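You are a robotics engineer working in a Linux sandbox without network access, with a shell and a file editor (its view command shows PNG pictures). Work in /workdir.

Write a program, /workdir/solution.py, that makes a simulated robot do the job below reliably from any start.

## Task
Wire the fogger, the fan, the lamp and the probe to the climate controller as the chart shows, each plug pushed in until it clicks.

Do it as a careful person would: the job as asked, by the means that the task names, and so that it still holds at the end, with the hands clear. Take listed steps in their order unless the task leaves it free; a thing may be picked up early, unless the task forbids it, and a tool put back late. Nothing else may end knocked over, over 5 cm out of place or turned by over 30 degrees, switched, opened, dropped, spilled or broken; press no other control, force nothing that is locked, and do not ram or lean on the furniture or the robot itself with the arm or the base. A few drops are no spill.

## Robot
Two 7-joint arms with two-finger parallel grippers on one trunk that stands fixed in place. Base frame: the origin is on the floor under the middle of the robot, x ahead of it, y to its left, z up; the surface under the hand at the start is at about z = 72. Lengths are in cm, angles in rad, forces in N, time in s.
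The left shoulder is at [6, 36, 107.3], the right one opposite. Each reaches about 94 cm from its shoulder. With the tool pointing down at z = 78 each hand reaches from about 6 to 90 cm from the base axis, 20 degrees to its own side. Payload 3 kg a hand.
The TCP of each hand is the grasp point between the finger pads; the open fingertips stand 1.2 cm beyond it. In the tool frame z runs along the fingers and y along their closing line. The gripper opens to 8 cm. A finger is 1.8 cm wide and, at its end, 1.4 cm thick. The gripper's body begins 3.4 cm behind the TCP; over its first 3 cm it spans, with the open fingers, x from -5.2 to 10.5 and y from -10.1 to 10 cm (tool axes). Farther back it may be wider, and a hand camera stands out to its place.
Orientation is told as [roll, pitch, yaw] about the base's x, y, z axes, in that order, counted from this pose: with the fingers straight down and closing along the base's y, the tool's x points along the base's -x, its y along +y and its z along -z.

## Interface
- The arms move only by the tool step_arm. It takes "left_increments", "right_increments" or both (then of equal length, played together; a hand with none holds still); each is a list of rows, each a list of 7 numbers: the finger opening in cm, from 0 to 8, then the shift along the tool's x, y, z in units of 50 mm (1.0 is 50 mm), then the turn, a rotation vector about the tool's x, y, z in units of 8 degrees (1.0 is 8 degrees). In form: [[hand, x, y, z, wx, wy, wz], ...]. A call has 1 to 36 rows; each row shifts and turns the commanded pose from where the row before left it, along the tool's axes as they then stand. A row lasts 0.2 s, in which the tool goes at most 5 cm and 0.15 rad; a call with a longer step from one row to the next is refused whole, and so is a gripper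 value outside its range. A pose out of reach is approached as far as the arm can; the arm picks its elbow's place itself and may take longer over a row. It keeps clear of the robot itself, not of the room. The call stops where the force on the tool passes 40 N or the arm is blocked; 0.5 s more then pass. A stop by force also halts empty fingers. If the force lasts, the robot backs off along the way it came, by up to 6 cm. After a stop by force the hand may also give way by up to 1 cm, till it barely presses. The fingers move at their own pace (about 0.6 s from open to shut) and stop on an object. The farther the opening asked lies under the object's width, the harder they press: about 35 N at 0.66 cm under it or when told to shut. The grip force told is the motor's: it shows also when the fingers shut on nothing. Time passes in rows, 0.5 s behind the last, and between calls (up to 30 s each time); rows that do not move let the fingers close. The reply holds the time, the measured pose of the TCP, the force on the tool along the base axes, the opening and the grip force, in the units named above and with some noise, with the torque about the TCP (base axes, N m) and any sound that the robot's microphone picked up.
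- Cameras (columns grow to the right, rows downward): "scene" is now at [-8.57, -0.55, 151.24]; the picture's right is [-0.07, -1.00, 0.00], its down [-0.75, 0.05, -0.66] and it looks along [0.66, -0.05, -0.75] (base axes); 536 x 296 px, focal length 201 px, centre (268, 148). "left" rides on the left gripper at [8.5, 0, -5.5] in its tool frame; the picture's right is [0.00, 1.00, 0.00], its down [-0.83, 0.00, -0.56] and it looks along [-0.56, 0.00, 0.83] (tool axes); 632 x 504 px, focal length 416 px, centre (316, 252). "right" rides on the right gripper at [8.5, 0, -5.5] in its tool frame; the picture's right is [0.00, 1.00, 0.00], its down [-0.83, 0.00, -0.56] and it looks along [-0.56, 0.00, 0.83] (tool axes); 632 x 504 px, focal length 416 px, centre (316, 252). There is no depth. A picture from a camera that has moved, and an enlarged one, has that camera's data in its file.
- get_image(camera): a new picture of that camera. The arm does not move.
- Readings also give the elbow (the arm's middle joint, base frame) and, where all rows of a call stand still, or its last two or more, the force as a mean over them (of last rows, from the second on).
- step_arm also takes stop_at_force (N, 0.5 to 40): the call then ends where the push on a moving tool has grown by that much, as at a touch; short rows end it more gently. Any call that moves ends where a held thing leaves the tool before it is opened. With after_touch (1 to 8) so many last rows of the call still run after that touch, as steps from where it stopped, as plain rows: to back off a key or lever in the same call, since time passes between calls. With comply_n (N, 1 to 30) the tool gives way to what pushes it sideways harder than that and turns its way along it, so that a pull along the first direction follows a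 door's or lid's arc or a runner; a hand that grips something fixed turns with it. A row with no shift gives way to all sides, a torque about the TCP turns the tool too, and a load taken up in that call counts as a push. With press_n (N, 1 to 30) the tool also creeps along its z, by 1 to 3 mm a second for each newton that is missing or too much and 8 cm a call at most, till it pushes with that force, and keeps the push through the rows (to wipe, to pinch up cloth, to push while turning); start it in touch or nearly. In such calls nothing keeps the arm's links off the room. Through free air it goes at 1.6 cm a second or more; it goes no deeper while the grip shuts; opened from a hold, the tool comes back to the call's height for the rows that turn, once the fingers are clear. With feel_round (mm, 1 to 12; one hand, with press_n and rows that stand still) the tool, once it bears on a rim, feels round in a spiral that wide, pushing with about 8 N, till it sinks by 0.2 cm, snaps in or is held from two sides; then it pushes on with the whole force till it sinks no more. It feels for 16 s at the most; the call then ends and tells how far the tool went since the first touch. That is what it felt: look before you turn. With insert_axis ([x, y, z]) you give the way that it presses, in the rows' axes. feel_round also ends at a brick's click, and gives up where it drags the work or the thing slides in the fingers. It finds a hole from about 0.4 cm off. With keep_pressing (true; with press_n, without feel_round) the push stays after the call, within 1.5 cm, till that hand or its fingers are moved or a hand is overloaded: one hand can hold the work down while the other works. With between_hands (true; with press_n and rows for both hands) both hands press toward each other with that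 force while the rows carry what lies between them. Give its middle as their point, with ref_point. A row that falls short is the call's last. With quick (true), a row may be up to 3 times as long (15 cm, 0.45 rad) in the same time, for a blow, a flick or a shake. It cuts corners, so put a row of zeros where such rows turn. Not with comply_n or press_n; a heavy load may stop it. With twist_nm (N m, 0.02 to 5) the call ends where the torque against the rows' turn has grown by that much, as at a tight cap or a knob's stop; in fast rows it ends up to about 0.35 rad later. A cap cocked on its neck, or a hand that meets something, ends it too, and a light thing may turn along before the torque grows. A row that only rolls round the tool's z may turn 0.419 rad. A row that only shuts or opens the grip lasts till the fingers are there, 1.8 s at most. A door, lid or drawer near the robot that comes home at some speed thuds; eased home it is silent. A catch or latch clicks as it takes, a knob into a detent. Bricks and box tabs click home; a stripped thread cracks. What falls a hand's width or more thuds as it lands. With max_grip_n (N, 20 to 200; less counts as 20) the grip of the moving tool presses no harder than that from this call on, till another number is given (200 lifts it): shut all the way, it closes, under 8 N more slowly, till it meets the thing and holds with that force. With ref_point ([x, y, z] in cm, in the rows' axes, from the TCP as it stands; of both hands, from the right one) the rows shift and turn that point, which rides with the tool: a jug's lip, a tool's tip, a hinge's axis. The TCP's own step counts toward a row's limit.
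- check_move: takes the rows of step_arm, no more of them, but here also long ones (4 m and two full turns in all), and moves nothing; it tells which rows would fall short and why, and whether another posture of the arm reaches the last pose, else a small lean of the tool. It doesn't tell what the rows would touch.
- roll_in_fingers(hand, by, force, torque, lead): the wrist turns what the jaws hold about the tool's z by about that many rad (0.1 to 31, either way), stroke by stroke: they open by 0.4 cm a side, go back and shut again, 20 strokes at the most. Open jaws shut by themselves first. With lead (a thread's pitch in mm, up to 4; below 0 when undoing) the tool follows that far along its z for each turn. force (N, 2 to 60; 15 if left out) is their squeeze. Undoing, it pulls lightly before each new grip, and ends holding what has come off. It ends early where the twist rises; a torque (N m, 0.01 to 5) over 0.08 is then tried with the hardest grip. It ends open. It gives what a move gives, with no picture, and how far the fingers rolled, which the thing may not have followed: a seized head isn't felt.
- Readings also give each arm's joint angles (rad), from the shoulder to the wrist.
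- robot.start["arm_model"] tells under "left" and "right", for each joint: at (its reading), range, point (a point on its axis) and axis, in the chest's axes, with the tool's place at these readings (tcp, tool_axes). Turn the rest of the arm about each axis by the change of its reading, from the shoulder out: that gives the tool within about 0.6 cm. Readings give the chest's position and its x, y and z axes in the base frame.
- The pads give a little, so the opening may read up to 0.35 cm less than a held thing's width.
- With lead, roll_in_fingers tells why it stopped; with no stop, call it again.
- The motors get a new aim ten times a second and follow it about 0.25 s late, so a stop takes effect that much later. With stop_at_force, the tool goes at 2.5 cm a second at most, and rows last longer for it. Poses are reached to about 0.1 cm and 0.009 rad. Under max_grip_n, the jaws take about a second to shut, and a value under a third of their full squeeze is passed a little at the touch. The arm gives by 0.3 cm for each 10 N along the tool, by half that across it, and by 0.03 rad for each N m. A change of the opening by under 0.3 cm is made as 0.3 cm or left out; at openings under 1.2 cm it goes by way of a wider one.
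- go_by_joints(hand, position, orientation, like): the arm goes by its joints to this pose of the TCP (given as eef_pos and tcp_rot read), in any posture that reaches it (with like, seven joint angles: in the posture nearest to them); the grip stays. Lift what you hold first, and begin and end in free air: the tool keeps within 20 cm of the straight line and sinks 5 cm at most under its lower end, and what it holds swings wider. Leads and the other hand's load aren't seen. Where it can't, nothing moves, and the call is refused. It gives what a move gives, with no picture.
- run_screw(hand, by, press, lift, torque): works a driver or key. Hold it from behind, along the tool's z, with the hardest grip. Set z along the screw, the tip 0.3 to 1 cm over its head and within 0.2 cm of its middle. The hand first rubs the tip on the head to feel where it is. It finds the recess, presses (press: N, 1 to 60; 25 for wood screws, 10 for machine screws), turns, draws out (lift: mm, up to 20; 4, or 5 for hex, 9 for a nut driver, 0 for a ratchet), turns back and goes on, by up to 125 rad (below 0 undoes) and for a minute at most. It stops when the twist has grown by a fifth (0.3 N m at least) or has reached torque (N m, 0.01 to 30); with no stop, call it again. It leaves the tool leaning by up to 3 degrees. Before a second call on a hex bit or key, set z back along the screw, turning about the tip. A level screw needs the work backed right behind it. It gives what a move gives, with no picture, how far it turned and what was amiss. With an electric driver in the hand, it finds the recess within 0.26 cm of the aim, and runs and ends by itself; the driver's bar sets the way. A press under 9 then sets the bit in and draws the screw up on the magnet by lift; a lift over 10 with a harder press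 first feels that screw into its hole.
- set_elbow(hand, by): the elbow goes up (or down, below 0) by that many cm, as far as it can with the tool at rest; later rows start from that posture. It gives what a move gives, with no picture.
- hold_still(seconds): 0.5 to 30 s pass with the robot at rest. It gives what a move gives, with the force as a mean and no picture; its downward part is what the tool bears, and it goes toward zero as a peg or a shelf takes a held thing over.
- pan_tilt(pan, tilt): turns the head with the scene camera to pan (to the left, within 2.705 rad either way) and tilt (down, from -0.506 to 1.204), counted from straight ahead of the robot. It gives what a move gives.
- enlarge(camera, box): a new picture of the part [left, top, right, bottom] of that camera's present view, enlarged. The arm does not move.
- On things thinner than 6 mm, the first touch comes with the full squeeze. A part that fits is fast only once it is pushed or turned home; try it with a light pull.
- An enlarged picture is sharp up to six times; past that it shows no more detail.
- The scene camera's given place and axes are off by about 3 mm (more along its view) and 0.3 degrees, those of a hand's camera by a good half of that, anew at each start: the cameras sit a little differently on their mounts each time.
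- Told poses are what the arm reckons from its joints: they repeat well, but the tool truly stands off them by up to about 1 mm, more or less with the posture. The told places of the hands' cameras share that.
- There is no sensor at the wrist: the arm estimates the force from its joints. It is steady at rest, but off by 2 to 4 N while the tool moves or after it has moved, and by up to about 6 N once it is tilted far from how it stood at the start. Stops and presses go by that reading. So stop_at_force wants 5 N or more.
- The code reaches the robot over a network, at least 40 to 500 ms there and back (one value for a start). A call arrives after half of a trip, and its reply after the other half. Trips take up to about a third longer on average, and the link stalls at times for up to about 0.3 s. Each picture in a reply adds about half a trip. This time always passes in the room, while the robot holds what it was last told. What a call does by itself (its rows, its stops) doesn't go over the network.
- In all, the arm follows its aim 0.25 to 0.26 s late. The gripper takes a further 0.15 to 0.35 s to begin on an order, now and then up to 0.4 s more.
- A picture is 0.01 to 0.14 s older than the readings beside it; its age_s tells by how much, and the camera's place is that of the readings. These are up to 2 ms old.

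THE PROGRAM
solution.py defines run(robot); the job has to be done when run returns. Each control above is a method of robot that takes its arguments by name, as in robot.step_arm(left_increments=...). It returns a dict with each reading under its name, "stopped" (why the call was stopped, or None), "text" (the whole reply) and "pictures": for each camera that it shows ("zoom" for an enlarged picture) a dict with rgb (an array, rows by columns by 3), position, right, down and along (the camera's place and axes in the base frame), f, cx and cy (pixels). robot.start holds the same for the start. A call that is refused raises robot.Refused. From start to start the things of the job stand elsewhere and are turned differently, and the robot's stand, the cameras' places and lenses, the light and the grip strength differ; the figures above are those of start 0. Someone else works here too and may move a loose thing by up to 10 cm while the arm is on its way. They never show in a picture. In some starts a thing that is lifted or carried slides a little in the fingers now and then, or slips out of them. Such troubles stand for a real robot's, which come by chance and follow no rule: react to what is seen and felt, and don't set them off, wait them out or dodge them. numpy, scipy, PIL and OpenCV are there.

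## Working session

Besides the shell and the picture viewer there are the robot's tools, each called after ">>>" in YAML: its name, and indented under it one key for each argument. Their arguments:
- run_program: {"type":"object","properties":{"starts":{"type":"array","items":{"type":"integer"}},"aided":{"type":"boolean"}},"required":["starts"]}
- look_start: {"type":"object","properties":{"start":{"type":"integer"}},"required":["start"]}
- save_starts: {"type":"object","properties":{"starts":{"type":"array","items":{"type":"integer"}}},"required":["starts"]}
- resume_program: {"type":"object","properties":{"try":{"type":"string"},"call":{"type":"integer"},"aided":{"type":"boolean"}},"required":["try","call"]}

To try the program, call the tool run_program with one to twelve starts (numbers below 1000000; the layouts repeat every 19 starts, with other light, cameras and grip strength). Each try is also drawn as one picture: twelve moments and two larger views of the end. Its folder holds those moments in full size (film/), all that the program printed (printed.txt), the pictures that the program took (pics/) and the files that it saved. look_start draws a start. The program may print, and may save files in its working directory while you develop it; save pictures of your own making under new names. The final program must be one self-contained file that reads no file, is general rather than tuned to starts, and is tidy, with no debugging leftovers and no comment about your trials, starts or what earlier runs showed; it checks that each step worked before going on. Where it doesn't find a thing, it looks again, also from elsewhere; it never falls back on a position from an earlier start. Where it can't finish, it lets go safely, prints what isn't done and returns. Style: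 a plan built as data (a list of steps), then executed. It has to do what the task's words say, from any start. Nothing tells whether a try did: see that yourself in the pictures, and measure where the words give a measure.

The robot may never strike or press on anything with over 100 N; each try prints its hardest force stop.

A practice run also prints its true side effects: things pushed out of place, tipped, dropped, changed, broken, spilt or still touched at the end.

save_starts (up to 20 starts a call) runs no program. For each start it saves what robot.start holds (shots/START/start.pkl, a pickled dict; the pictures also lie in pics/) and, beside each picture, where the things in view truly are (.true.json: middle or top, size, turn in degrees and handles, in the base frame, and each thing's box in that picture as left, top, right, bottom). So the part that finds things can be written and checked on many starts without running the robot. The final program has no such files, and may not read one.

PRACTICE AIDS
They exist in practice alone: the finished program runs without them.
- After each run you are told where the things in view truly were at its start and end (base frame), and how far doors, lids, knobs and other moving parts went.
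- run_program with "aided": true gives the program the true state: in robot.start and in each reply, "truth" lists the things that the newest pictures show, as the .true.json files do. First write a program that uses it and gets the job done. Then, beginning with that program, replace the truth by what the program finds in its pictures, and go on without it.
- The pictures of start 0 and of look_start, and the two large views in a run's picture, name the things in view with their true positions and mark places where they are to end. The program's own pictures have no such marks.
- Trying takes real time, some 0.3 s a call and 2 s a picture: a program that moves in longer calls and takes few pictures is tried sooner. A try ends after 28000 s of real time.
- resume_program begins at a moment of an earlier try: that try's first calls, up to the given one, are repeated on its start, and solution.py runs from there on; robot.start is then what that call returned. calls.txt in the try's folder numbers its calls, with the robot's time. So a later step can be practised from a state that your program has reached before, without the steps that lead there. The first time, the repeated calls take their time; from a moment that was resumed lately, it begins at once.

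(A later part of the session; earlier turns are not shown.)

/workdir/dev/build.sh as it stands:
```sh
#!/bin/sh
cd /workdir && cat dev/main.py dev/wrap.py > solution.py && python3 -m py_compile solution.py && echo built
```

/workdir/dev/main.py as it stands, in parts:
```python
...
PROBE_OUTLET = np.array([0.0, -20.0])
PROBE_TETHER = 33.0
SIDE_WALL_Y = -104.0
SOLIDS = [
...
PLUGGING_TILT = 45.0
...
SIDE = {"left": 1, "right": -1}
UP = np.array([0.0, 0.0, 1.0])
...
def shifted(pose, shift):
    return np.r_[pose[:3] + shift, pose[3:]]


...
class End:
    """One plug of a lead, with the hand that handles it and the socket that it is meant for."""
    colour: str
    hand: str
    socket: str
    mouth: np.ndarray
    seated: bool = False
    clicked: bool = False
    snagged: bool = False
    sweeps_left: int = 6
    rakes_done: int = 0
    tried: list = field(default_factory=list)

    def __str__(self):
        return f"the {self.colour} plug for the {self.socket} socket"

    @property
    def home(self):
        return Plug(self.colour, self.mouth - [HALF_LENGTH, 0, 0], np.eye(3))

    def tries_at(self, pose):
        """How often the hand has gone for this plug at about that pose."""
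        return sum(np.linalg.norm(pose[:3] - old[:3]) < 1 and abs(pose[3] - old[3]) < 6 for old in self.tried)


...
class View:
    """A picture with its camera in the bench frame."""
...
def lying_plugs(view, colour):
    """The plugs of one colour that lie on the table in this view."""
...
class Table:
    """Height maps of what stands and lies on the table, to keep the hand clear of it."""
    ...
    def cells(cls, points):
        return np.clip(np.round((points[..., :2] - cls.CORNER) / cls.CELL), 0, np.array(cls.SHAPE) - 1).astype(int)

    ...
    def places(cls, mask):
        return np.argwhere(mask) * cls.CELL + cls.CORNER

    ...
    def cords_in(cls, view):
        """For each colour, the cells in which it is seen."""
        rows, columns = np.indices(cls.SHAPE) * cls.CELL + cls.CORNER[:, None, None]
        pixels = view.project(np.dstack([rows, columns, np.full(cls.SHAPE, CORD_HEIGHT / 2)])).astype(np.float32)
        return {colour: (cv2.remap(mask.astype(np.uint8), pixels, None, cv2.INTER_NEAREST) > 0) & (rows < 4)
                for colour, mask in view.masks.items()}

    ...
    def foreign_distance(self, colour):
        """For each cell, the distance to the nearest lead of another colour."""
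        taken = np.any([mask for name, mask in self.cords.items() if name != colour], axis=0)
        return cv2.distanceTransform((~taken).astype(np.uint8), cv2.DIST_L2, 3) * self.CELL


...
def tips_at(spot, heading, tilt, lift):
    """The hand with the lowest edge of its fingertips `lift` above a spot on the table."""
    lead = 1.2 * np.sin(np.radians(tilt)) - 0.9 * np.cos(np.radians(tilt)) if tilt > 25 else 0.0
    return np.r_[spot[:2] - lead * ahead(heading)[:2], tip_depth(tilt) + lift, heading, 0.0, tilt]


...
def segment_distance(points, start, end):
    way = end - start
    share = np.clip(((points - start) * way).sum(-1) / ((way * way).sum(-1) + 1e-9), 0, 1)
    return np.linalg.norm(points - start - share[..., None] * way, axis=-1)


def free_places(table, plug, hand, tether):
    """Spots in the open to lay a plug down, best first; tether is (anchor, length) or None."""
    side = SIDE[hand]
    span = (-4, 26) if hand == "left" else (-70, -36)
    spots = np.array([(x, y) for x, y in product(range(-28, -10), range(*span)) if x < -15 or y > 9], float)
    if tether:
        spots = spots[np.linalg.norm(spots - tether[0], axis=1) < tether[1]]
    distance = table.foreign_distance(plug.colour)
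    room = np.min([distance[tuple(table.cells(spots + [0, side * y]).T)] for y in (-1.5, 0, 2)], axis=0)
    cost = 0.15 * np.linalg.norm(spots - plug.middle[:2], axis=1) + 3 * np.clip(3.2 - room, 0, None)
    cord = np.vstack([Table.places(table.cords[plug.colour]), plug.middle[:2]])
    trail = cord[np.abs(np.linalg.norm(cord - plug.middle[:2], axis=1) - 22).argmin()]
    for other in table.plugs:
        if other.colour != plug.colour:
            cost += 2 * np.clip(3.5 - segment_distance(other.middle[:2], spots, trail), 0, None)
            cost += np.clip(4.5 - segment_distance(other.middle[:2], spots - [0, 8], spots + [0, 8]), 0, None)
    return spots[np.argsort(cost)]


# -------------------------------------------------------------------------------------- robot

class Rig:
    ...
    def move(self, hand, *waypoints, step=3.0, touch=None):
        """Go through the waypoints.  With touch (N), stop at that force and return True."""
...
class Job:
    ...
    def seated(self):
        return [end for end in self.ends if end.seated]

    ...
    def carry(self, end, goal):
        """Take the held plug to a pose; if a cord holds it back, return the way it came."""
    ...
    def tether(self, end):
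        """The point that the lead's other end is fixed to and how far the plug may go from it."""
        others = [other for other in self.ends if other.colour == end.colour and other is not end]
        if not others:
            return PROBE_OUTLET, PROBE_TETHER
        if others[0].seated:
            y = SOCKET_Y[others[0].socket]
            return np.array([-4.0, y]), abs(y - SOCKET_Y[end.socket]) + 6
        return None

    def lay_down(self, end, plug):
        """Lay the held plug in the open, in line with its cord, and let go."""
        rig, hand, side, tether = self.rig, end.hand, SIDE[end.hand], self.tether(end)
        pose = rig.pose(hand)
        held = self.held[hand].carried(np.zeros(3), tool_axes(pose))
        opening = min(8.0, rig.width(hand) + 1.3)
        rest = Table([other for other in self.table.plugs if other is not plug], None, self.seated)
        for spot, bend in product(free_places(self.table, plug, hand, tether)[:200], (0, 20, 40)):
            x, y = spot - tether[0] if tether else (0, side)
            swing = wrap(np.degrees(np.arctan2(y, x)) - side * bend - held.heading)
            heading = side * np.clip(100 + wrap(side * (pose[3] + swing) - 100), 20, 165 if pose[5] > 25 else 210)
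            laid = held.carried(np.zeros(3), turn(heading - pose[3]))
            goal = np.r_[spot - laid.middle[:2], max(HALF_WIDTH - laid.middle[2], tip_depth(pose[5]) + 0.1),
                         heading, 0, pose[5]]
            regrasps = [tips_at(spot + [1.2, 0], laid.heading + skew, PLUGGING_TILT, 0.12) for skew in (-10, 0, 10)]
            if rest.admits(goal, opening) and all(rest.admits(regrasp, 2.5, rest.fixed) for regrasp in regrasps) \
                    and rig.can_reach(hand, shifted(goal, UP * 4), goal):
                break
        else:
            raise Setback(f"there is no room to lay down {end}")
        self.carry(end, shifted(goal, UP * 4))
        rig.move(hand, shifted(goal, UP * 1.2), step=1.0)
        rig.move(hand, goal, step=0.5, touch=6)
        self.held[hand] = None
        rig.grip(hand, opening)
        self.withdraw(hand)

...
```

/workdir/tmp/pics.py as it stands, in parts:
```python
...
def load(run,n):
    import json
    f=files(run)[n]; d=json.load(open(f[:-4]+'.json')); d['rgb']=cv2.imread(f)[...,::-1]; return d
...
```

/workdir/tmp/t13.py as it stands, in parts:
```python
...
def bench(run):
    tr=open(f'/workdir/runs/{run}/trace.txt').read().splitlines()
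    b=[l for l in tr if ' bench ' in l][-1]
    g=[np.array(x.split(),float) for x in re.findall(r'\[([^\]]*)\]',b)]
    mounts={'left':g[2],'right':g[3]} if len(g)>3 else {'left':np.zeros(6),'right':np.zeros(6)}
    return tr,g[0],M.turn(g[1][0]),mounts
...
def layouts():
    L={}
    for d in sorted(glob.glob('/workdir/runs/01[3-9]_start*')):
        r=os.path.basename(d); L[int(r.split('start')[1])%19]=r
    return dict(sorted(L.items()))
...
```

View /workdir/tmp/a.png

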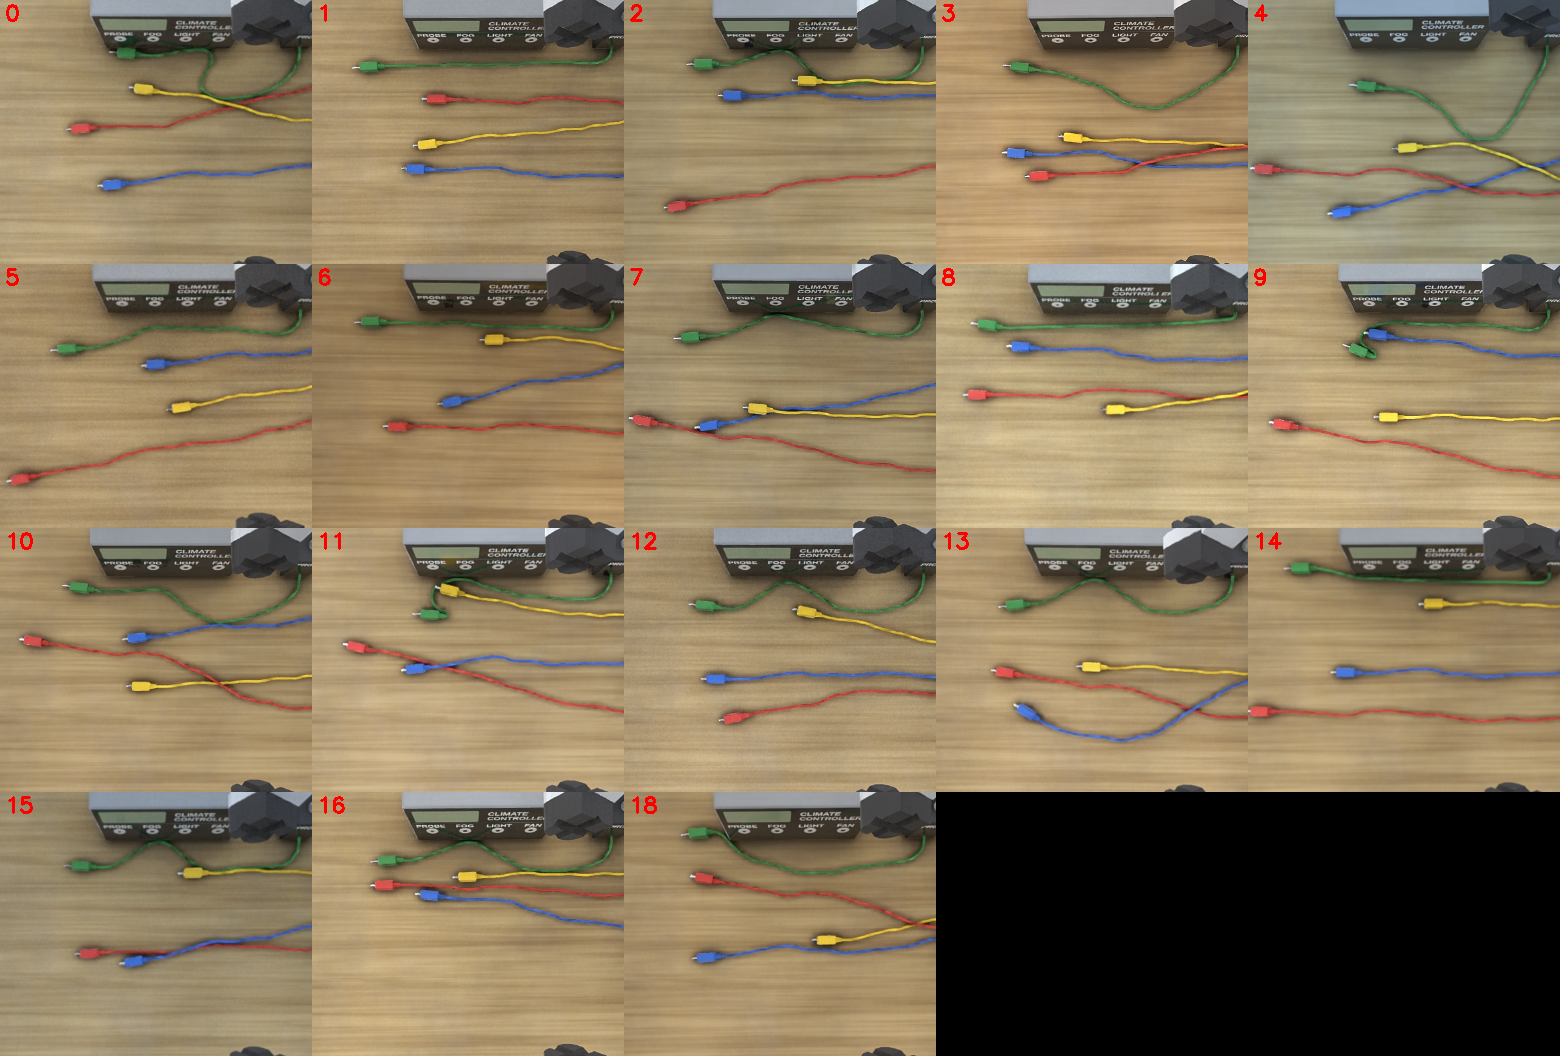

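```bash
cd /workdir; awk '($1>=262 && $1<=269)||($1>=317&&$1<=323)||($1>=422&&$1<=428)||($1>=464&&$1<=470)||($1>=484&&$1<=494)' runs/019_start3013/trace.txt | sed -E 's/ j \[[^]]*\]//; s/ +/ /g' | cut -c1-170; python3 tmp/pics.py 019_start3013 263 317 422 462 484 488
```

```text
 262 370.8 . step l 2 [-13.47 -12.81 1.96 212 0.11 19.88] F [0.8, -0.9, 0.9] w 1.39 el 114 
 263 373.2 . step l 2 {'stop_at_force': 10.0} [-13.47 -12.83 6.41 212 0.11 19.88] F [1.9, -1.1, -2.0] w 1.39 el 115 
 264 373.2 . get_image {'camera': 'left'}
 264 373.2 measure_held left View
 265 373.2 . enlarge {'camera': 'left', 'box': [179, 276, 465, 504]}
 265 373.2 held Plug(green [-13.53 -13.06 6.13] [-146.95 -0 0.04] q0.67) rel Plug(green [0.28 0.16 -0.18] [0.91 -0.55 25.15] q0.67) TRUE-est [-0.15 0.07 0.17] yaw -147.0 
 265 373.2 lead_across View Plug(green [-13.53 -13.06 6.13] [-146.95 -0 0.04] q0.67) -1.10 0.45
 265 373.2 lay_down green/left Plug(green [-13.48 -12.94 0.7] [-133.29 0 -0] q0.84)
 266 373.2 carry green/left [-15.78 -4.1 5.53 113.95 0 19.88]
 268 378.0 . step l 16 {'stop_at_force': 10.0} [-14.94 -6.11 5.87 132.95 -0.16 19.71] F [6.9, -3.8, -2.2] w 1.39 el 116 ommanded pose now lies on the row's line, as far a
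 269 381.2 . step l 13 [-13.9 -12.78 6.31 211.07 0.22 19.88] F [1.1, 0.6, -1.3] w 1.39 el 115 
 269 381.2 !! a cord holds back the green plug for the PROBE socket
 269 381.2 !! a cord holds back the green plug for the PROBE socket
 269 381.2 !! a cord holds back the green plug for the PROBE socket
 269 381.2 recover left
 269 381.2 check_hold left
 317 458.4 . step l 2 {'stop_at_force': 10.0} [-13.19 -10.45 6.4 214.66 0.16 20.11] F [2.1, -0.5, -1.2] w 1.39 el 117 
 318 458.4 . get_image {'camera': 'left'}
 318 458.4 measure_held left View
 319 458.4 . enlarge {'camera': 'left', 'box': [179, 276, 465, 504]}
 319 458.4 held Plug(green [-13.25 -10.67 5.89] [-144.55 -0.06 0.12] q0.67) rel Plug(green [0.38 0.15 -0.39] [0.62 -0.53 25] q0.67) TRUE-est [-0.24 0.09 0.31] yaw -145.0 
 319 458.4 lead_across View Plug(green [-13.25 -10.67 5.89] [-144.55 -0.06 0.12] q0.67) -1.10 0.45
 319 458.4 lay_down green/left Plug(green [-13.27 -10.74 0.7] [-145.25 -0 0] q0.86)
 320 458.4 carry green/left [-15.8 -2.12 5.54 110.84 0 20.11]
 322 462.3 . step l 16 {'stop_at_force': 10.0} [-14.37 -5.61 6.01 149.43 -0.38 19.71] F [4.0, -2.3, -2.2] w 1.38 el 117 ommanded pose now lies on the row's line, as far a
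 323 465.2 . step l 11 [-13.32 -10.29 6.33 214.83 0 20.11] F [0.6, 1.2, 0.9] w 1.38 el 116 
 323 465.2 !! a cord holds back the green plug for the PROBE socket
 323 465.2 !! a cord holds back the green plug for the PROBE socket
 323 465.2 !! a cord holds back the green plug for the PROBE socket
 323 465.2 recover left
 323 465.2 check_hold left
 422 620.6 . step l 2 {'stop_at_force': 10.0} [-11.59 -8.71 6.45 193.55 0.11 19.82] F [2.1, 0.8, -3.4] w 1.39 el 114 
 423 620.6 . get_image {'camera': 'left'}
 423 620.6 measure_held left View
 424 620.6 . enlarge {'camera': 'left', 'box': [184, 283, 461, 504]}
 424 620.6 held Plug(green [-11.84 -8.91 5.65] [-165.45 -0 -0.1] q0.77) rel Plug(green [0.6 0.14 -0.6] [0.86 -0.52 25.07] q0.77) TRUE-est [-0.25 0.12 0.25] yaw -167.0 til
 424 620.6 lead_across View Plug(green [-11.84 -8.91 5.65] [-165.45 -0 -0.1] q0.77) -1.10 0.45
 424 620.6 lay_down green/left Plug(green [-11.85 -8.69 0.7] [-166.27 -0 -0] q0.87)
 425 620.6 carry green/left [-16.83 -4.27 5.53 95.74 0 19.82]
 427 624.6 . step l 16 {'stop_at_force': 10.0} [-14.93 -5.68 5.96 124.03 -0.11 19.71] F [3.4, -1.2, -1.9] w 1.39 el 113 ommanded pose now lies on the row's line, as far a
 428 627.7 . step l 12 [-11.52 -8.68 6.42 193.46 0.16 19.71] F [1.0, 0.2, -0.5] w 1.39 el 114 
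 428 627.7 !! a cord holds back the green plug for the PROBE socket
 428 627.7 !! a cord holds back the green plug for the PROBE socket
 428 627.7 !! a cord holds back the green plug for the PROBE socket
 428 627.7 recover left
 428 627.7 check_hold left
 464 688.6 . enlarge {'camera': 'left', 'box': [180, 275, 467, 504]}
 464 688.6 held Plug(green [-10.98 -9.88 5.66] [-145.66 -0 -0.02] q0.59) rel Plug(green [0.27 0.18 -0.7] [0.16 -0.19 24.87] q0.59) TRUE-est [-0.11 0.09 0.04] yaw -147.0 t
 464 688.6 lead_across View Plug(green [-10.98 -9.88 5.66] [-145.66 -0 -0.02] q0.59) -1.10 0.45
 464 688.6 lay_down green/left Plug(green [-10.89 -9.77 0.7] [-145.84 -0 -0] q0.89)
 465 688.6 carry green/left [-16.83 -3.94 5.54 96.51 0 20.11]
 467 693.2 . step l 16 {'stop_at_force': 10.0} [-15.92 -4.86 5.71 115.06 0.11 19.71] F [1.3, -1.6, -0.7] w 1.34 el 113 
 468 694.4 . step l 3 {'stop_at_force': 10.0} [-16.81 -3.92 5.59 96.5 0.27 20.28] F [1.7, -1.2, 0.2] w 1.34 el 113 
 469 695.6 . step l 3 [-16.83 -3.91 2.7 96.58 -0.27 20.23] F [1.0, -1.3, 0.1] w 1.34 el 112 
 470 697.2 . step l 3 {'stop_at_force': 6} [-16.71 -3.9 1.73 96.13 0.38 19.88] F [-1.6, -0.5, -1.1] w 1.34 el 111 ommanded pose now lies on the row's line, as far along a
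 484 716.1 . get_image {'camera': 'left'}
 484 716.1 measure_held left View
 485 716.1 . enlarge {'camera': 'left', 'box': [187, 279, 459, 496]}
 485 716.1 held Plug(green [-15.39 -9.65 5.78] [145.74 0 -0.1] q0.77) rel Plug(green [0.91 0.17 -0.71] [0.74 0.16 -0.3] q0.77) TRUE-est [0.11 0.26 0.32] yaw 144.0 tilt 56
 485 716.1 lead_across View Plug(green [-15.39 -9.65 5.78] [145.74 0 -0.1] q0.77) -1.10 0.45
 485 716.1 plug_in green/left Plug(green [-15.03 -9.59 0.7] [140.28 -0 -0] q0.95)
 485 716.1 choose_roll green/left
 486 716.1 -> 0
 486 716.1 carry green/left [-7.74 7.35 6.64 -0.74 0 46.3]
 488 722.8 . step l 16 {'stop_at_force': 10.0} [-9.89 2.06 6.63 43.83 -0.36 45.84] F [-0.5, -1.2, -0.8] w 1.39 el 112 
 489 725.8 . step l 7 {'stop_at_force': 10.0} [-7.73 7.33 6.6 -0.57 0.16 46.12] F [-1.8, -0.8, 0.1] w 1.39 el 116 
 490 725.8 . get_image {'camera': 'left'}
 491 725.8 . enlarge {'camera': 'left', 'box': [240, 98, 384, 213]}
 491 725.8 fit_ring View [0 7.5 4]
 491 725.8 -> ([0.26 7.4 3.61], 1.00)
 491 725.8 measure_held left View
 492 725.8 . enlarge {'camera': 'left', 'box': [169, 274, 458, 504]}
 492 725.8 held Plug(green [-6.79 7.41 5.99] [0.12 0.31 0.76] q0.80) rel Plug(green [0.93 0.08 -0.63] [0.69 0.16 -0.36] q0.80) TRUE-est [0.1 0 0.21] yaw 0.0 tilt 57
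 493 728.1 . step l 5 [-3.97 7.39 4.13 -0.93 0.08 46.47] F [-1.3, 0.7, -1.8] w 1.39 el 115 
 494 745.8 . step l 10 {'press_n': 25, 'feel_round': 3} [-3.17 7 4.12 -0.73 0.56 46.01] F [-8.2, 1.8, 1.1] w 1.39 el 116 went since the first touch: [0.03, -0.36, 0.03]
 494 745.8 work_in green/left [-3.96 7.33 4.17 -0.69 0 46.36]
```

View /workdir/tmp/a.png

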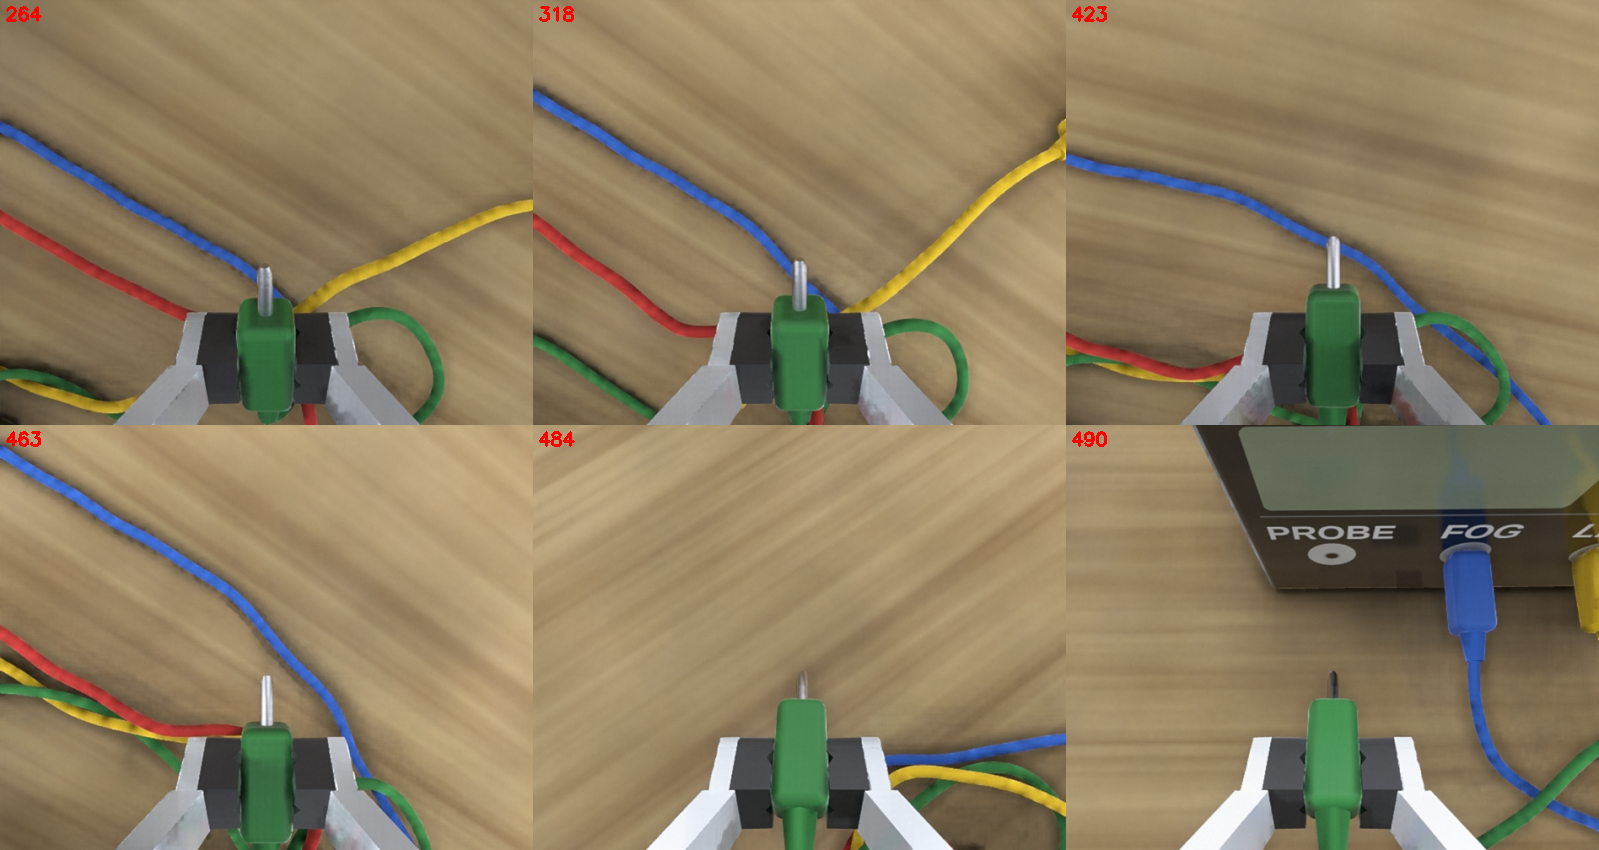

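```bash
cd /workdir; for r in 019_start3013 019_start3012 017_start2004; do echo $r; grep -E " held Plug" runs/$r/trace.txt | sed -E 's/ +/ /g; s/held Plug\(([a-z]+) \[[^]]*\] \[([^]]*)\] (q[0-9.]+)\) rel Plug\([a-z]+ /\1 [\2] \3 rel /; s/ q[0-9.]+\) TRUE-est//' | cut -c1-150 | tail -14; done; python3 - <<'EOF'
import json,glob
f=sorted(glob.glob('/workdir/shots/*/pics/*left.true.json'))[0]
print([t for t in json.load(open(f)) if 'plug' in t['name']][:2] if isinstance(json.load(open(f)),list) else str(json.load(open(f)))[:900])
EOF
```

```text
019_start3013
 348 506.9 yellow [156.68 -0 -0.02] q0.84 rel [1 0.21 -1.1] [1.47 -0.2 -0.23] [0.27 0.12 0.1] yaw 155.0 tilt 90
 355 516.0 yellow [-1.72 0 0.9] q0.85 rel [0.97 0.06 -1.21] [-0.5 -0.2 -0.22] [-0.04 0.07 0.22] yaw 0.0 tilt 91
 375 547.3 yellow [-127.25 0 0] q0.94 rel [1.02 -0.13 -1.07] [-2.59 0.27 -0.33] [0.17 -0.08 0.17] yaw -125.0 tilt 90
 383 556.2 yellow [0.48 -14.76 1.53] q0.91 rel [0.88 0.06 -1.04] [-2 0.27 -0.32] [0.09 -0.06 0.12] yaw 2.0 tilt 91
 424 620.6 green [-165.45 -0 -0.1] q0.77 rel [0.6 0.14 -0.6] [0.86 -0.52 25.07] [-0.25 0.12 0.25] yaw -167.0 tilt 76
 464 688.6 green [-145.66 -0 -0.02] q0.59 rel [0.27 0.18 -0.7] [0.16 -0.19 24.87] [-0.11 0.09 0.04] yaw -147.0 tilt 73
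 485 716.1 green [145.74 0 -0.1] q0.77 rel [0.91 0.17 -0.71] [0.74 0.16 -0.3] [0.11 0.26 0.32] yaw 144.0 tilt 56
 492 725.8 green [0.12 0.31 0.76] q0.80 rel [0.93 0.08 -0.63] [0.69 0.16 -0.36] [0.1 0 0.21] yaw 0.0 tilt 57
 506 762.7 green [1.76 -0.08 0.93] q0.60 rel [-0.13 0.08 -0.41] [2.29 0.17 -0.36] [0.31 -0.06 -0.26] yaw 0.0 tilt 26
 526 793.4 green [89.97 -0.04 -0.07] q0.80 rel [1.06 0.17 -0.91] [-0.19 0.12 0.01] [0.21 0.14 0.29] yaw 90.0 tilt 74
 532 801.1 green [0.83 0.39 0.7] q0.78 rel [1.14 0.06 -0.94] [0.57 0.12 -0.03] [0.05 -0.01 0.34] yaw 0.0 tilt 74
 540 824.5 green [-0.44 -0.12 1.07] q0.86 rel [1.09 0.06 -0.97] [0.2 0.12 -0.05] [0.11 -0.02 0.32] yaw -1.0 tilt 73
 564 875.9 green [111.55 0.08 0.05] q0.74 rel [0.92 0.12 -1.21] [0.75 0.28 0.13] [0.14 0.2 0.26] yaw 111.0 tilt 80
 571 884.6 green [-0.22 0.2 1.08] q0.78 rel [0.98 0 -1.31] [0.48 0.28 0.08] [0.09 0.02 0.29] yaw 0.0 tilt 81
019_start3012
 119 173.5 blue [-56.19 0.16 0.05] q0.78 rel [0.07 -0.15 -1.16] [0.37 -0.12 -0.21] [0.02 0.16 0.19] yaw -56.0 tilt 90
 139 206.7 blue [-141.62 -0 -0.05] q0.65 rel [0.94 -0.05 -1.01] [-1.84 -0.08 0.03] [0.16 0.13 0.12] yaw -140.0 tilt 90
 147 218.2 blue [2.11 -14.75 0.76] q0.75 rel [0.66 -0.17 -1.04] [0.23 -0.08 0.04] [-0.05 0.17 0.11] yaw 1.0 tilt 91
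 175 262.1 red [79.93 0.08 -0.01] q0.90 rel [1.01 -0.05 -1.08] [-2.85 0.17 0.18] [-0.09 0.16 0.05] yaw 82.0 tilt 90
 182 276.2 red [2.76 -0.12 0.82] q0.94 rel [1.18 -0.06 -1.09] [-0.17 0.16 0.21] [-0.1 0.1 0.12] yaw 3.0 tilt 91
 202 309.4 red [-80.28 -0.04 -0.02] q0.93 rel [0.96 -0.18 -1.19] [-1.8 0.01 0.17] [0.1 0.17 0.14] yaw -79.0 tilt 89
 209 320.3 red [2.92 0.02 1] q0.90 rel [0.77 -0.09 -1.27] [1.27 -0 0.22] [0.06 0.19 0.24] yaw 2.0 tilt 95
 240 369.0 yellow [90.65 -0.04 0.01] q0.89 rel [0.94 -0.05 -1.17] [0.84 0.16 0.15] [-0.12 0.16 0.15] yaw 90.0 tilt 90
 246 375.8 yellow [0.57 0.51 0.54] q0.91 rel [1.15 -0.1 -1.13] [1.29 0.16 0.16] [-0.02 0.14 0.09] yaw -1.0 tilt 92
 267 409.7 yellow [-89.74 -0.08 0.04] q0.90 rel [0.89 -0.15 -1.07] [-1.59 -0.29 -0.27] [0.09 0.15 0.11] yaw -88.0 tilt 90
 275 417.1 yellow [1.76 -15.53 0.82] q0.90 rel [0.67 -0.12 -1.1] [0.34 -0.28 -0.27] [-0.09 0.16 0.08] yaw 1.0 tilt 91
 296 449.7 green [90.34 -0 0.09] q0.76 rel [0.32 -0.05 -0.53] [0.11 0.13 45.09] [-0.08 0.45 -0] yaw 90.0 tilt 90
 316 479.6 green [129.92 -0.36 0.29] q0.72 rel [0.91 0.03 -1.08] [0.56 0 -0.2] [-0.17 0.26 0.15] yaw 129.0 tilt 91
 323 486.3 green [0.12 0.07 0.94] q0.83 rel [1.12 -0.09 -1.08] [0.61 0 -0.19] [0.13 0.12 0.13] yaw -1.0 tilt 91
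017_start2004
 242 434.4 red [31.94 0.21 0.08] q0.57 rel [0.33 0.21 -0.62] [0.12 0.06 25.08] [0.08 -0.13 0.08] yaw 32.0 tilt 77
 262 468.6 red [91.57 0 -0.1] q0.96 rel [0.88 0.13 -1.32] [1.24 -0.07 -0.42] [0.1 0.01 0.38] yaw 91.0 tilt 90
 268 482.4 red [0.29 -0.03 1.1] q0.98 rel [0.98 0.27 -1.29] [1.58 -0.07 -0.43] [-0.14 -0.21 0.37] yaw -1.0 tilt 91
 289 521.1 red [-77.49 -0 -0.03] q0.80 rel [0.96 0.19 -0.99] [-1.23 0.12 -0.12] [-0.2 -0 -0.01] yaw -76.0 tilt 90
 309 558.7 red [-72.55 0.32 -0.08] q0.86 rel [0.12 0.18 -1.04] [-1.31 0.12 -0.05] [-0.24 -0.06 0.05] yaw -72.0 tilt 90
 329 589.8 red [-98.86 -0 -0.15] q0.84 rel [1.03 0.22 -0.79] [-0.97 -0.08 -0.13] [-0.21 0.15 -0.03] yaw -97.0 tilt 90
 337 600.7 red [1.8 -14.96 0.92] q0.94 rel [0.89 -0.08 -1.01] [0.5 -0.08 -0.08] [0.05 0.01 0.06] yaw 1.0 tilt 94
 367 658.6 yellow [82.67 0.08 0] q0.87 rel [0.96 0.12 -1.27] [0.06 -0 -0.37] [0.07 -0.11 0.31] yaw 82.0 tilt 90
 373 666.9 yellow [0.25 14.69 1.07] q0.88 rel [0.98 0.26 -1.46] [0.42 0 -0.38] [-0.18 -0.37 0.37] yaw 0.0 tilt 90
 397 718.0 yellow [-94.02 -0 -0.03] q0.84 rel [0.99 0.21 -0.84] [-2.35 0.12 -0.07] [-0.23 0.15 -0.05] yaw -93.0 tilt 90
 405 727.7 yellow [1.97 -14.65 0.77] q0.88 rel [0.84 0.01 -0.89] [-0.52 0.12 -0.05] [0.1 -0.1 -0.02] yaw 1.0 tilt 91
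 428 770.0 green [70.93 -0.08 -0] q0.72 rel [1.04 0.14 -1.27] [2.58 -0.28 0.01] [0.17 0.14 0.31] yaw 69.0 tilt 90
 450 810.0 green [27.65 -0 0.01] q0.65 rel [0.97 0.17 -1.16] [0.9 0.08 0.15] [0.19 -0.12 0.29] yaw 26.0 tilt 90
 456 814.5 green [0.46 15.28 1.41] q0.81 rel [0.96 0.32 -1.37] [1.11 0.08 0.18] [0.1 -0.35 0.35] yaw 1.0 tilt 91
{'time_s': 0.0, 'things': [{'name': 'blue lead', 'centre': [53.8, 3.8, 72.2], 'corners': [[51.0, 29.8, 72.7], [56.4, -22.3, 72.7], [56.4, -22.3, 72.7], [51.0, 29.8, 72.7]], 'top_z': 72.7, 'box': [0, 78, 372, 127]}, {'name': 'blue plug', 'centre': [50.8, 32.1, 72.7], 'size': [1.4, 1.4, 5.0], 'yaw': 6.0, 'tilt': 90, 'foot_top_z': [72.0, 73.4], 'box': [371, 67, 426, 88]}, {'name': 'blue plug', 'centre': [56.6, -24.6, 72.7], 'size': [1.4, 1.4, 5.0], 'yaw': -174.0, 'tilt': 90, 'foot_top_z': [72.0, 73.4]}, {'name': 'yellow lead', 'centre': [62.0, -4.5, 72.3], 'corners': [[58.4, -33.9, 72.7], [58.4, -33.9, 72.7], [66.2, 24.8, 72.7], [66.2, 24.8, 72.7]], 'top_z': 72.7, 'box': [0, 182, 316, 226]}, {'name': 'yellow plug', 'centre': [66.5, 27.0, 72.7], 'size': [1.4, 1.4, 5.0], 'yaw': -7.0, 'tilt': 90, 'foot_top_z': [72.0, 73.4], 'box': [316, 218, 360, 236]}, {'name': 'yellow plug', 'centre': [58.1,
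```

```bash
cd /workdir; cat > tmp/t14.py <<'EOF'
import glob,re,os,numpy as np,pickle
rows=[]
for d in sorted(glob.glob('/workdir/runs/01[3-9]_start*')):
    w=None; pose=None; n=None
    for l in open(d+'/trace.txt'):
        m=re.search(r'\] F \[.*?\] w ([0-9.]+)',l)
        if m:
            w=float(m.group(1)); pose=np.array(re.search(r'\[([^\]]*)\] F',l).group(1).split(),float)
        m=re.search(r' held Plug\((\w+) \[([^\]]*)\] \[([^\]]*)\] q([0-9.]+)\) rel Plug\(\w+ \[([^\]]*)\] \[([^\]]*)\].*TRUE-est \[([^\]]*)\] yaw (\S+) tilt (\S+)',l)
        if m:
            f=lambda k:np.array(m.group(k).split(),float)
            rows.append(dict(run=os.path.basename(d),n=int(l.split()[0]),c=m.group(1),mid=f(2),ang=f(3),q=float(m.group(4)),rel=f(5),relang=f(6),err=f(7),yaw=float(m.group(8)),tilt=float(m.group(9))-90,w=w,pose=pose))
pickle.dump(rows,open('/workdir/tmp/held.pkl','wb'))
print(len(rows))
e=np.array([r['tilt']-r['ang'][2] for r in rows]); w=np.array([r['w'] for r in rows])
print(np.histogram(w,[0.9,1.25,1.3,1.32,1.335,1.345,1.36,1.38,1.4,1.45,1.55,5]))
print(np.histogram(np.abs(e),[0,2,4,6,8,12,20,90]))
for r,x in zip(rows,e):
    if (abs(x)>6 or r['w']>1.36) and abs(r['relang'][2])<10: print(r['run'],r['n'],r['c'],'w',r['w'],'tilterr %.0f'%x,'q',r['q'],r['rel'],'z',r['pose'][2])
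EOF
python3 tmp/t14.py
```

```text
579
(array([  0,  12,  68, 431,  18,  13,   6,  13,   1,   0,  17]), array([0.9  , 1.25 , 1.3  , 1.32 , 1.335, 1.345, 1.36 , 1.38 , 1.4  ,
       1.45 , 1.55 , 5.   ]))
(array([529,  26,   6,   0,   3,  11,   4]), array([ 0,  2,  4,  6,  8, 12, 20, 90]))
013_start14 32 yellow w 3.12 tilterr 5 q 0.87 [ 0.04  0.05 -1.25] z 6.04
013_start14 59 yellow w 3.12 tilterr -1 q 0.72 [ 0.18 -0.13 -1.01] z 6.05
013_start2 43 yellow w 3.08 tilterr -1 q 0.79 [ 0.13 -0.24 -1.26] z 6.48
013_start2 80 blue w 3.08 tilterr -0 q 0.94 [ 0.19 -0.22 -1.26] z 6.46
013_start2 120 yellow w 3.11 tilterr 0 q 1.0 [ 0.07 -0.23 -0.84] z 5.99
013_start4 22 green w 3.13 tilterr 0 q 1.0 [ 0.29 -0.05 -0.93] z 6.02
014_start2 101 yellow w 3.08 tilterr 2 q 0.88 [ 0.07 -0.19 -1.28] z 6.08
014_start4 21 green w 3.13 tilterr 0 q 0.99 [ 0.23 -0.05 -1.02] z 6.09
014_start5 255 blue w 3.08 tilterr 0 q 1.0 [ 0.07  0.07 -0.85] z 6.09
014_start6 21 yellow w 3.18 tilterr -1 q 0.76 [ 0.14 -0.07 -1.39] z 6.44
015_start10 39 blue w 2.95 tilterr -0 q 0.99 [ 0.21  0.   -1.34] z 6.17
015_start9 199 red w 1.38 tilterr 1 q 0.88 [ 0.89 -0.11 -0.92] z 6.08
015_start9 320 green w 1.38 tilterr -1 q 0.66 [ 0.94  0.04 -1.26] z 6.09
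015_start9 327 green w 1.38 tilterr -1 q 0.85 [ 1.11  0.11 -1.4 ] z 7.13
016_start27 63 yellow w 2.98 tilterr 0 q 1.0 [ 0.23  0.14 -0.83] z 6.08
016_start37 39 yellow w 2.96 tilterr 0 q 0.99 [ 0.58 -0.16 -1.13] z 6.15
017_start2001 33 yellow w 2.98 tilterr 0 q 0.92 [ 0.19  0.08 -0.91] z 6.07
019_start3013 485 green w 1.39 tilterr -34 q 0.77 [ 0.91  0.17 -0.71] z 6.49
019_start3013 492 green w 1.39 tilterr -34 q 0.8 [ 0.93  0.08 -0.63] z 6.6
019_start3013 506 green w 1.39 tilterr -65 q 0.6 [-0.13  0.08 -0.41] z 6.07
019_start3013 526 green w 1.39 tilterr -16 q 0.8 [ 1.06  0.17 -0.91] z 6.32
019_start3013 532 green w 1.39 tilterr -17 q 0.78 [ 1.14  0.06 -0.94] z 6.39
019_start3013 540 green w 1.39 tilterr -18 q 0.86 [ 1.09  0.06 -0.97] z 6.43
019_start3013 564 green w 1.33 tilterr -10 q 0.74 [ 0.92  0.12 -1.21] z 6.45
019_start3013 571 green w 1.33 tilterr -10 q 0.78 [ 0.98  0.   -1.31] z 6.8
019_start3014 38 yellow w 2.98 tilterr 0 q 0.92 [ 0.16  0.04 -1.38] z 6.44
```

```bash
cd /workdir; cp dev/main.py dev/main_v5.py; python3 - <<'EOF'
p='/workdir/dev/main.py'
s=open(p).read()
def sub(a,b):
    global s
    assert s.count(a)==1,a
    s=s.replace(a,b)
sub("PROBE_TETHER = 33.0\n","PROBE_TETHER = 37.0\nBESIDE_Y = 14.0  # from here on to the left, a plug can be taken from above however near the row it lies\n")
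sub("""    tried: list = field(default_factory=list)
""","""    tried: list = field(default_factory=list)
    laid_at: list = field(default_factory=list)
""")
a=s.index("def free_places"); b=s.index("# -------------------------------------------------------------------------------------- robot")
s=s[:a]+'''def free_places(table, end, plug, tether, earlier):
    """Spots in the open to lay a plug down, best first.

    tether is (anchor, length) or None; earlier are the hand's plugs that have yet to go in before this one.
    """
    side = SIDE[end.hand]
    span = (-4, 26) if end.hand == "left" else (-70, -36)
    spots = np.array([(x, y) for x, y in product(range(-28, -6), range(*span))
                      if x < -15 or (x < -10 and y > 9) or (earlier and y > BESIDE_Y)], float)
    if tether:
        spots = spots[np.linalg.norm(spots - tether[0], axis=1) < tether[1]]
    distance = table.foreign_distance(plug.colour)
    room = np.min([distance[tuple(table.cells(spots + [0, side * y]).T)] for y in (-1.5, 0, 2)], axis=0)
    cost = 0.15 * np.linalg.norm(spots - plug.middle[:2], axis=1) + 3 * np.clip(3.2 - room, 0, None)
    cord = np.vstack([Table.places(table.cords[plug.colour]), plug.middle[:2]])
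    trail = cord[np.abs(np.linalg.norm(cord - plug.middle[:2], axis=1) - 22).argmin()]
    for other in table.plugs:
        if other.colour != plug.colour:
            cost += 2 * np.clip(3.5 - segment_distance(other.middle[:2], spots, trail), 0, None)
            cost += np.clip(4.5 - segment_distance(other.middle[:2], spots - [0, 8], spots + [0, 8]), 0, None)
    for other in earlier:  # a plug that is carried back over this cord hooks it and drags it along
        cord = Table.places(table.cords[other.colour])[::10]
        cord = cord[side * (cord[:, 1] - other.mouth[1]) > -5, None]
        crossings = np.where(segment_distance(cord, spots, trail) < 0.6, np.linalg.norm(cord - spots, axis=2), np.inf)
        nearest = crossings.min(0, initial=np.inf)
        cost += 2 * np.isfinite(nearest) + 0.4 * np.clip(9 - nearest, 0, None)
    for spot in end.laid_at:
        cost += 0.4 * np.clip(6 - np.linalg.norm(spots - spot, axis=1), 0, None)
    return spots[np.argsort(cost)]


'''+s[b:]
sub("""            return PROBE_OUTLET, PROBE_TETHER
""","""            return PROBE_OUTLET, PROBE_TETHER - min(len(self.seated), 4)
""")
sub("""        for spot, bend in product(free_places(self.table, plug, hand, tether)[:200], (0, 20, 40)):
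""","""        earlier = [other for other in self.ends[:self.ends.index(end)] if other.hand == hand and not other.seated]
        for spot, bend in product(free_places(self.table, end, plug, tether, earlier)[:200], (0, 20, 40, 60)):
""")
sub("""            regrasps = [tips_at(spot + [1.2, 0], laid.heading + skew, PLUGGING_TILT, 0.12) for skew in (-10, 0, 10)]
""","""            skews = () if earlier and spot[1] > BESIDE_Y else (-10, 0, 10)
            regrasps = [tips_at(spot + [1.2, 0], laid.heading + skew, PLUGGING_TILT, 0.12) for skew in skews]
""")
sub("""        self.carry(end, shifted(goal, UP * 4))
        rig.move(hand, shifted(goal, UP * 1.2), step=1.0)
""","""        end.laid_at.append(spot)
        self.carry(end, shifted(goal, UP * 4))
        rig.move(hand, shifted(goal, UP * 1.2), step=1.0)
""")
open(p,'w').write(s)
EOF
cat > tmp/t15.py <<'EOF'
"""old vs new first lay-down spot for plugs that have to wait"""
import sys,re
sys.path[:0]=['/workdir/dev','/workdir/tmp']
import numpy as np, cv2, main as M, main_v5 as O, pics, t13
hand=sys.argv[1]; ims=[]
class R: start={}
for k,run in t13.layouts().items():
    tr,o,a,m=t13.bench(run); last=None; seated=set()
    for i,l in enumerate(tr):
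        if re.search(r' survey '+hand,l): last=int(next(x for x in tr[i:] if 'get_image' in x).split()[0])
        g=re.search(r'let_go (\w+)/(\w+)',l)
        if g: seated.add((g.group(1),g.group(2)))
        g=re.search(r'lay_down (\w+)/'+hand+r' Plug\(\w+ \[([^\]]*)\]',l)
        if not g: continue
        job=M.Job(R)
        for e in job.ends: e.seated=(e.colour,e.hand) in seated
        end=next(e for e in job.ends if e.colour==g.group(1) and e.hand==hand)
        earlier=[e for e in job.ends[:job.ends.index(end)] if e.hand==hand and not e.seated]
        if not earlier: continue
        v=M.View(pics.load(run,last),o,a,m[hand]); at=np.array(g.group(2).split(),float)
        plugs=[p for c in v.masks for p in M.lying_plugs(v,c)]; T=M.Table(plugs,M.Table.cords_in(v),job.seated)
        plug=min((p for p in plugs if p.colour==end.colour),key=lambda p:np.linalg.norm(p.middle-at))
        new=M.free_places(T,end,plug,job.tether(end),earlier)[0]
        old=O.free_places(T,plug,hand,(M.PROBE_OUTLET,33) if end.colour=='green' else job.tether(end))[0]
        ys=(-24,28) if hand=='left' else (-74,-22); s=5; im=t13.top(v,ys,s); P=lambda p:(int((ys[1]-p[1])*s),int((8-p[0])*s))
        cv2.line(im,P(plug.middle),P(old),(0,0,0),1); cv2.circle(im,P(old),5,(0,0,0),2); cv2.line(im,P(plug.middle),P(new),(255,255,255),1); cv2.circle(im,P(new),4,(255,255,255),-1)
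        cv2.putText(im,f'{k} {end.colour}',(5,16),0,0.55,(0,0,255),2); ims.append(im)
while len(ims)%6: ims.append(ims[0]*0)
cv2.imwrite('/workdir/tmp/a.png',np.vstack([np.hstack(ims[i:i+6]) for i in range(0,len(ims),6)])); print(len(ims))
EOF
python3 tmp/t15.py left
```

```text
18
```

View /workdir/tmp/a.png

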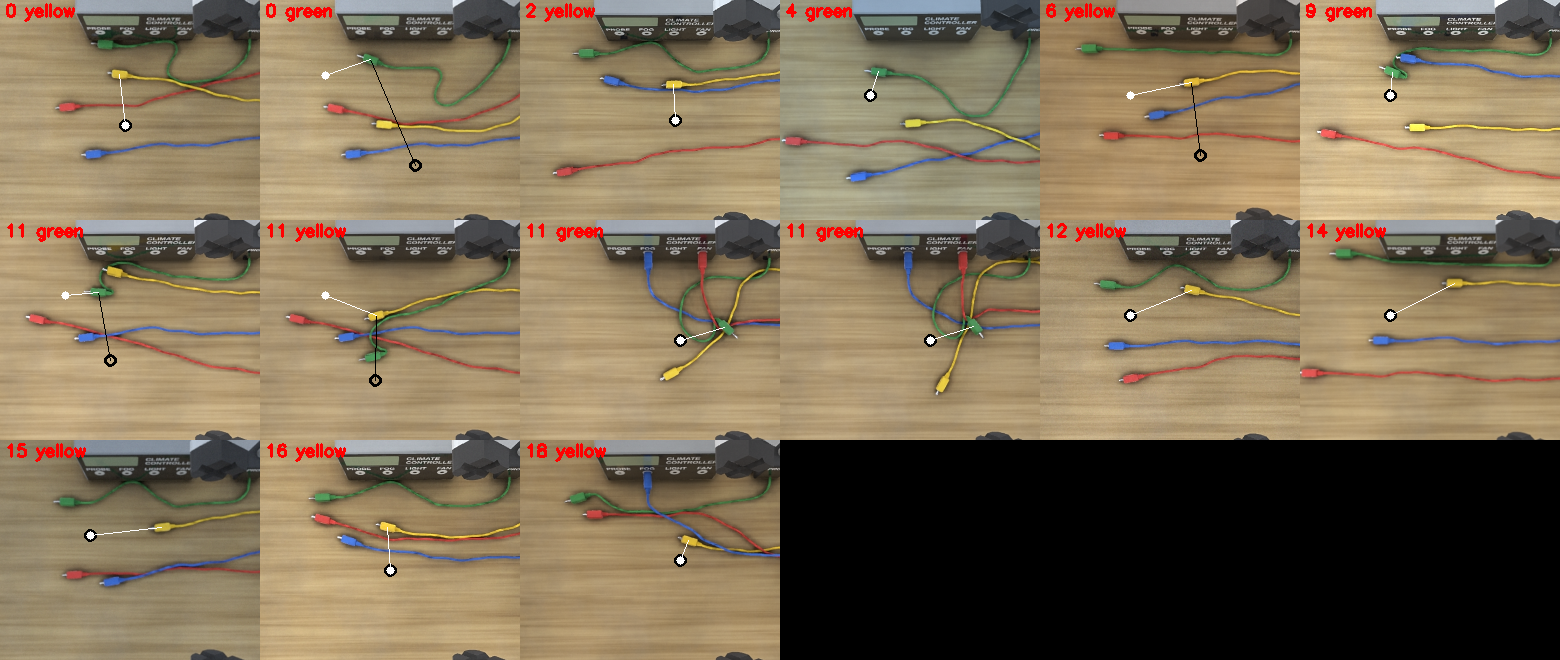

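```bash
cd /workdir; python3 tmp/t15.py right; sh dev/build.sh
```

```text
12
built
```

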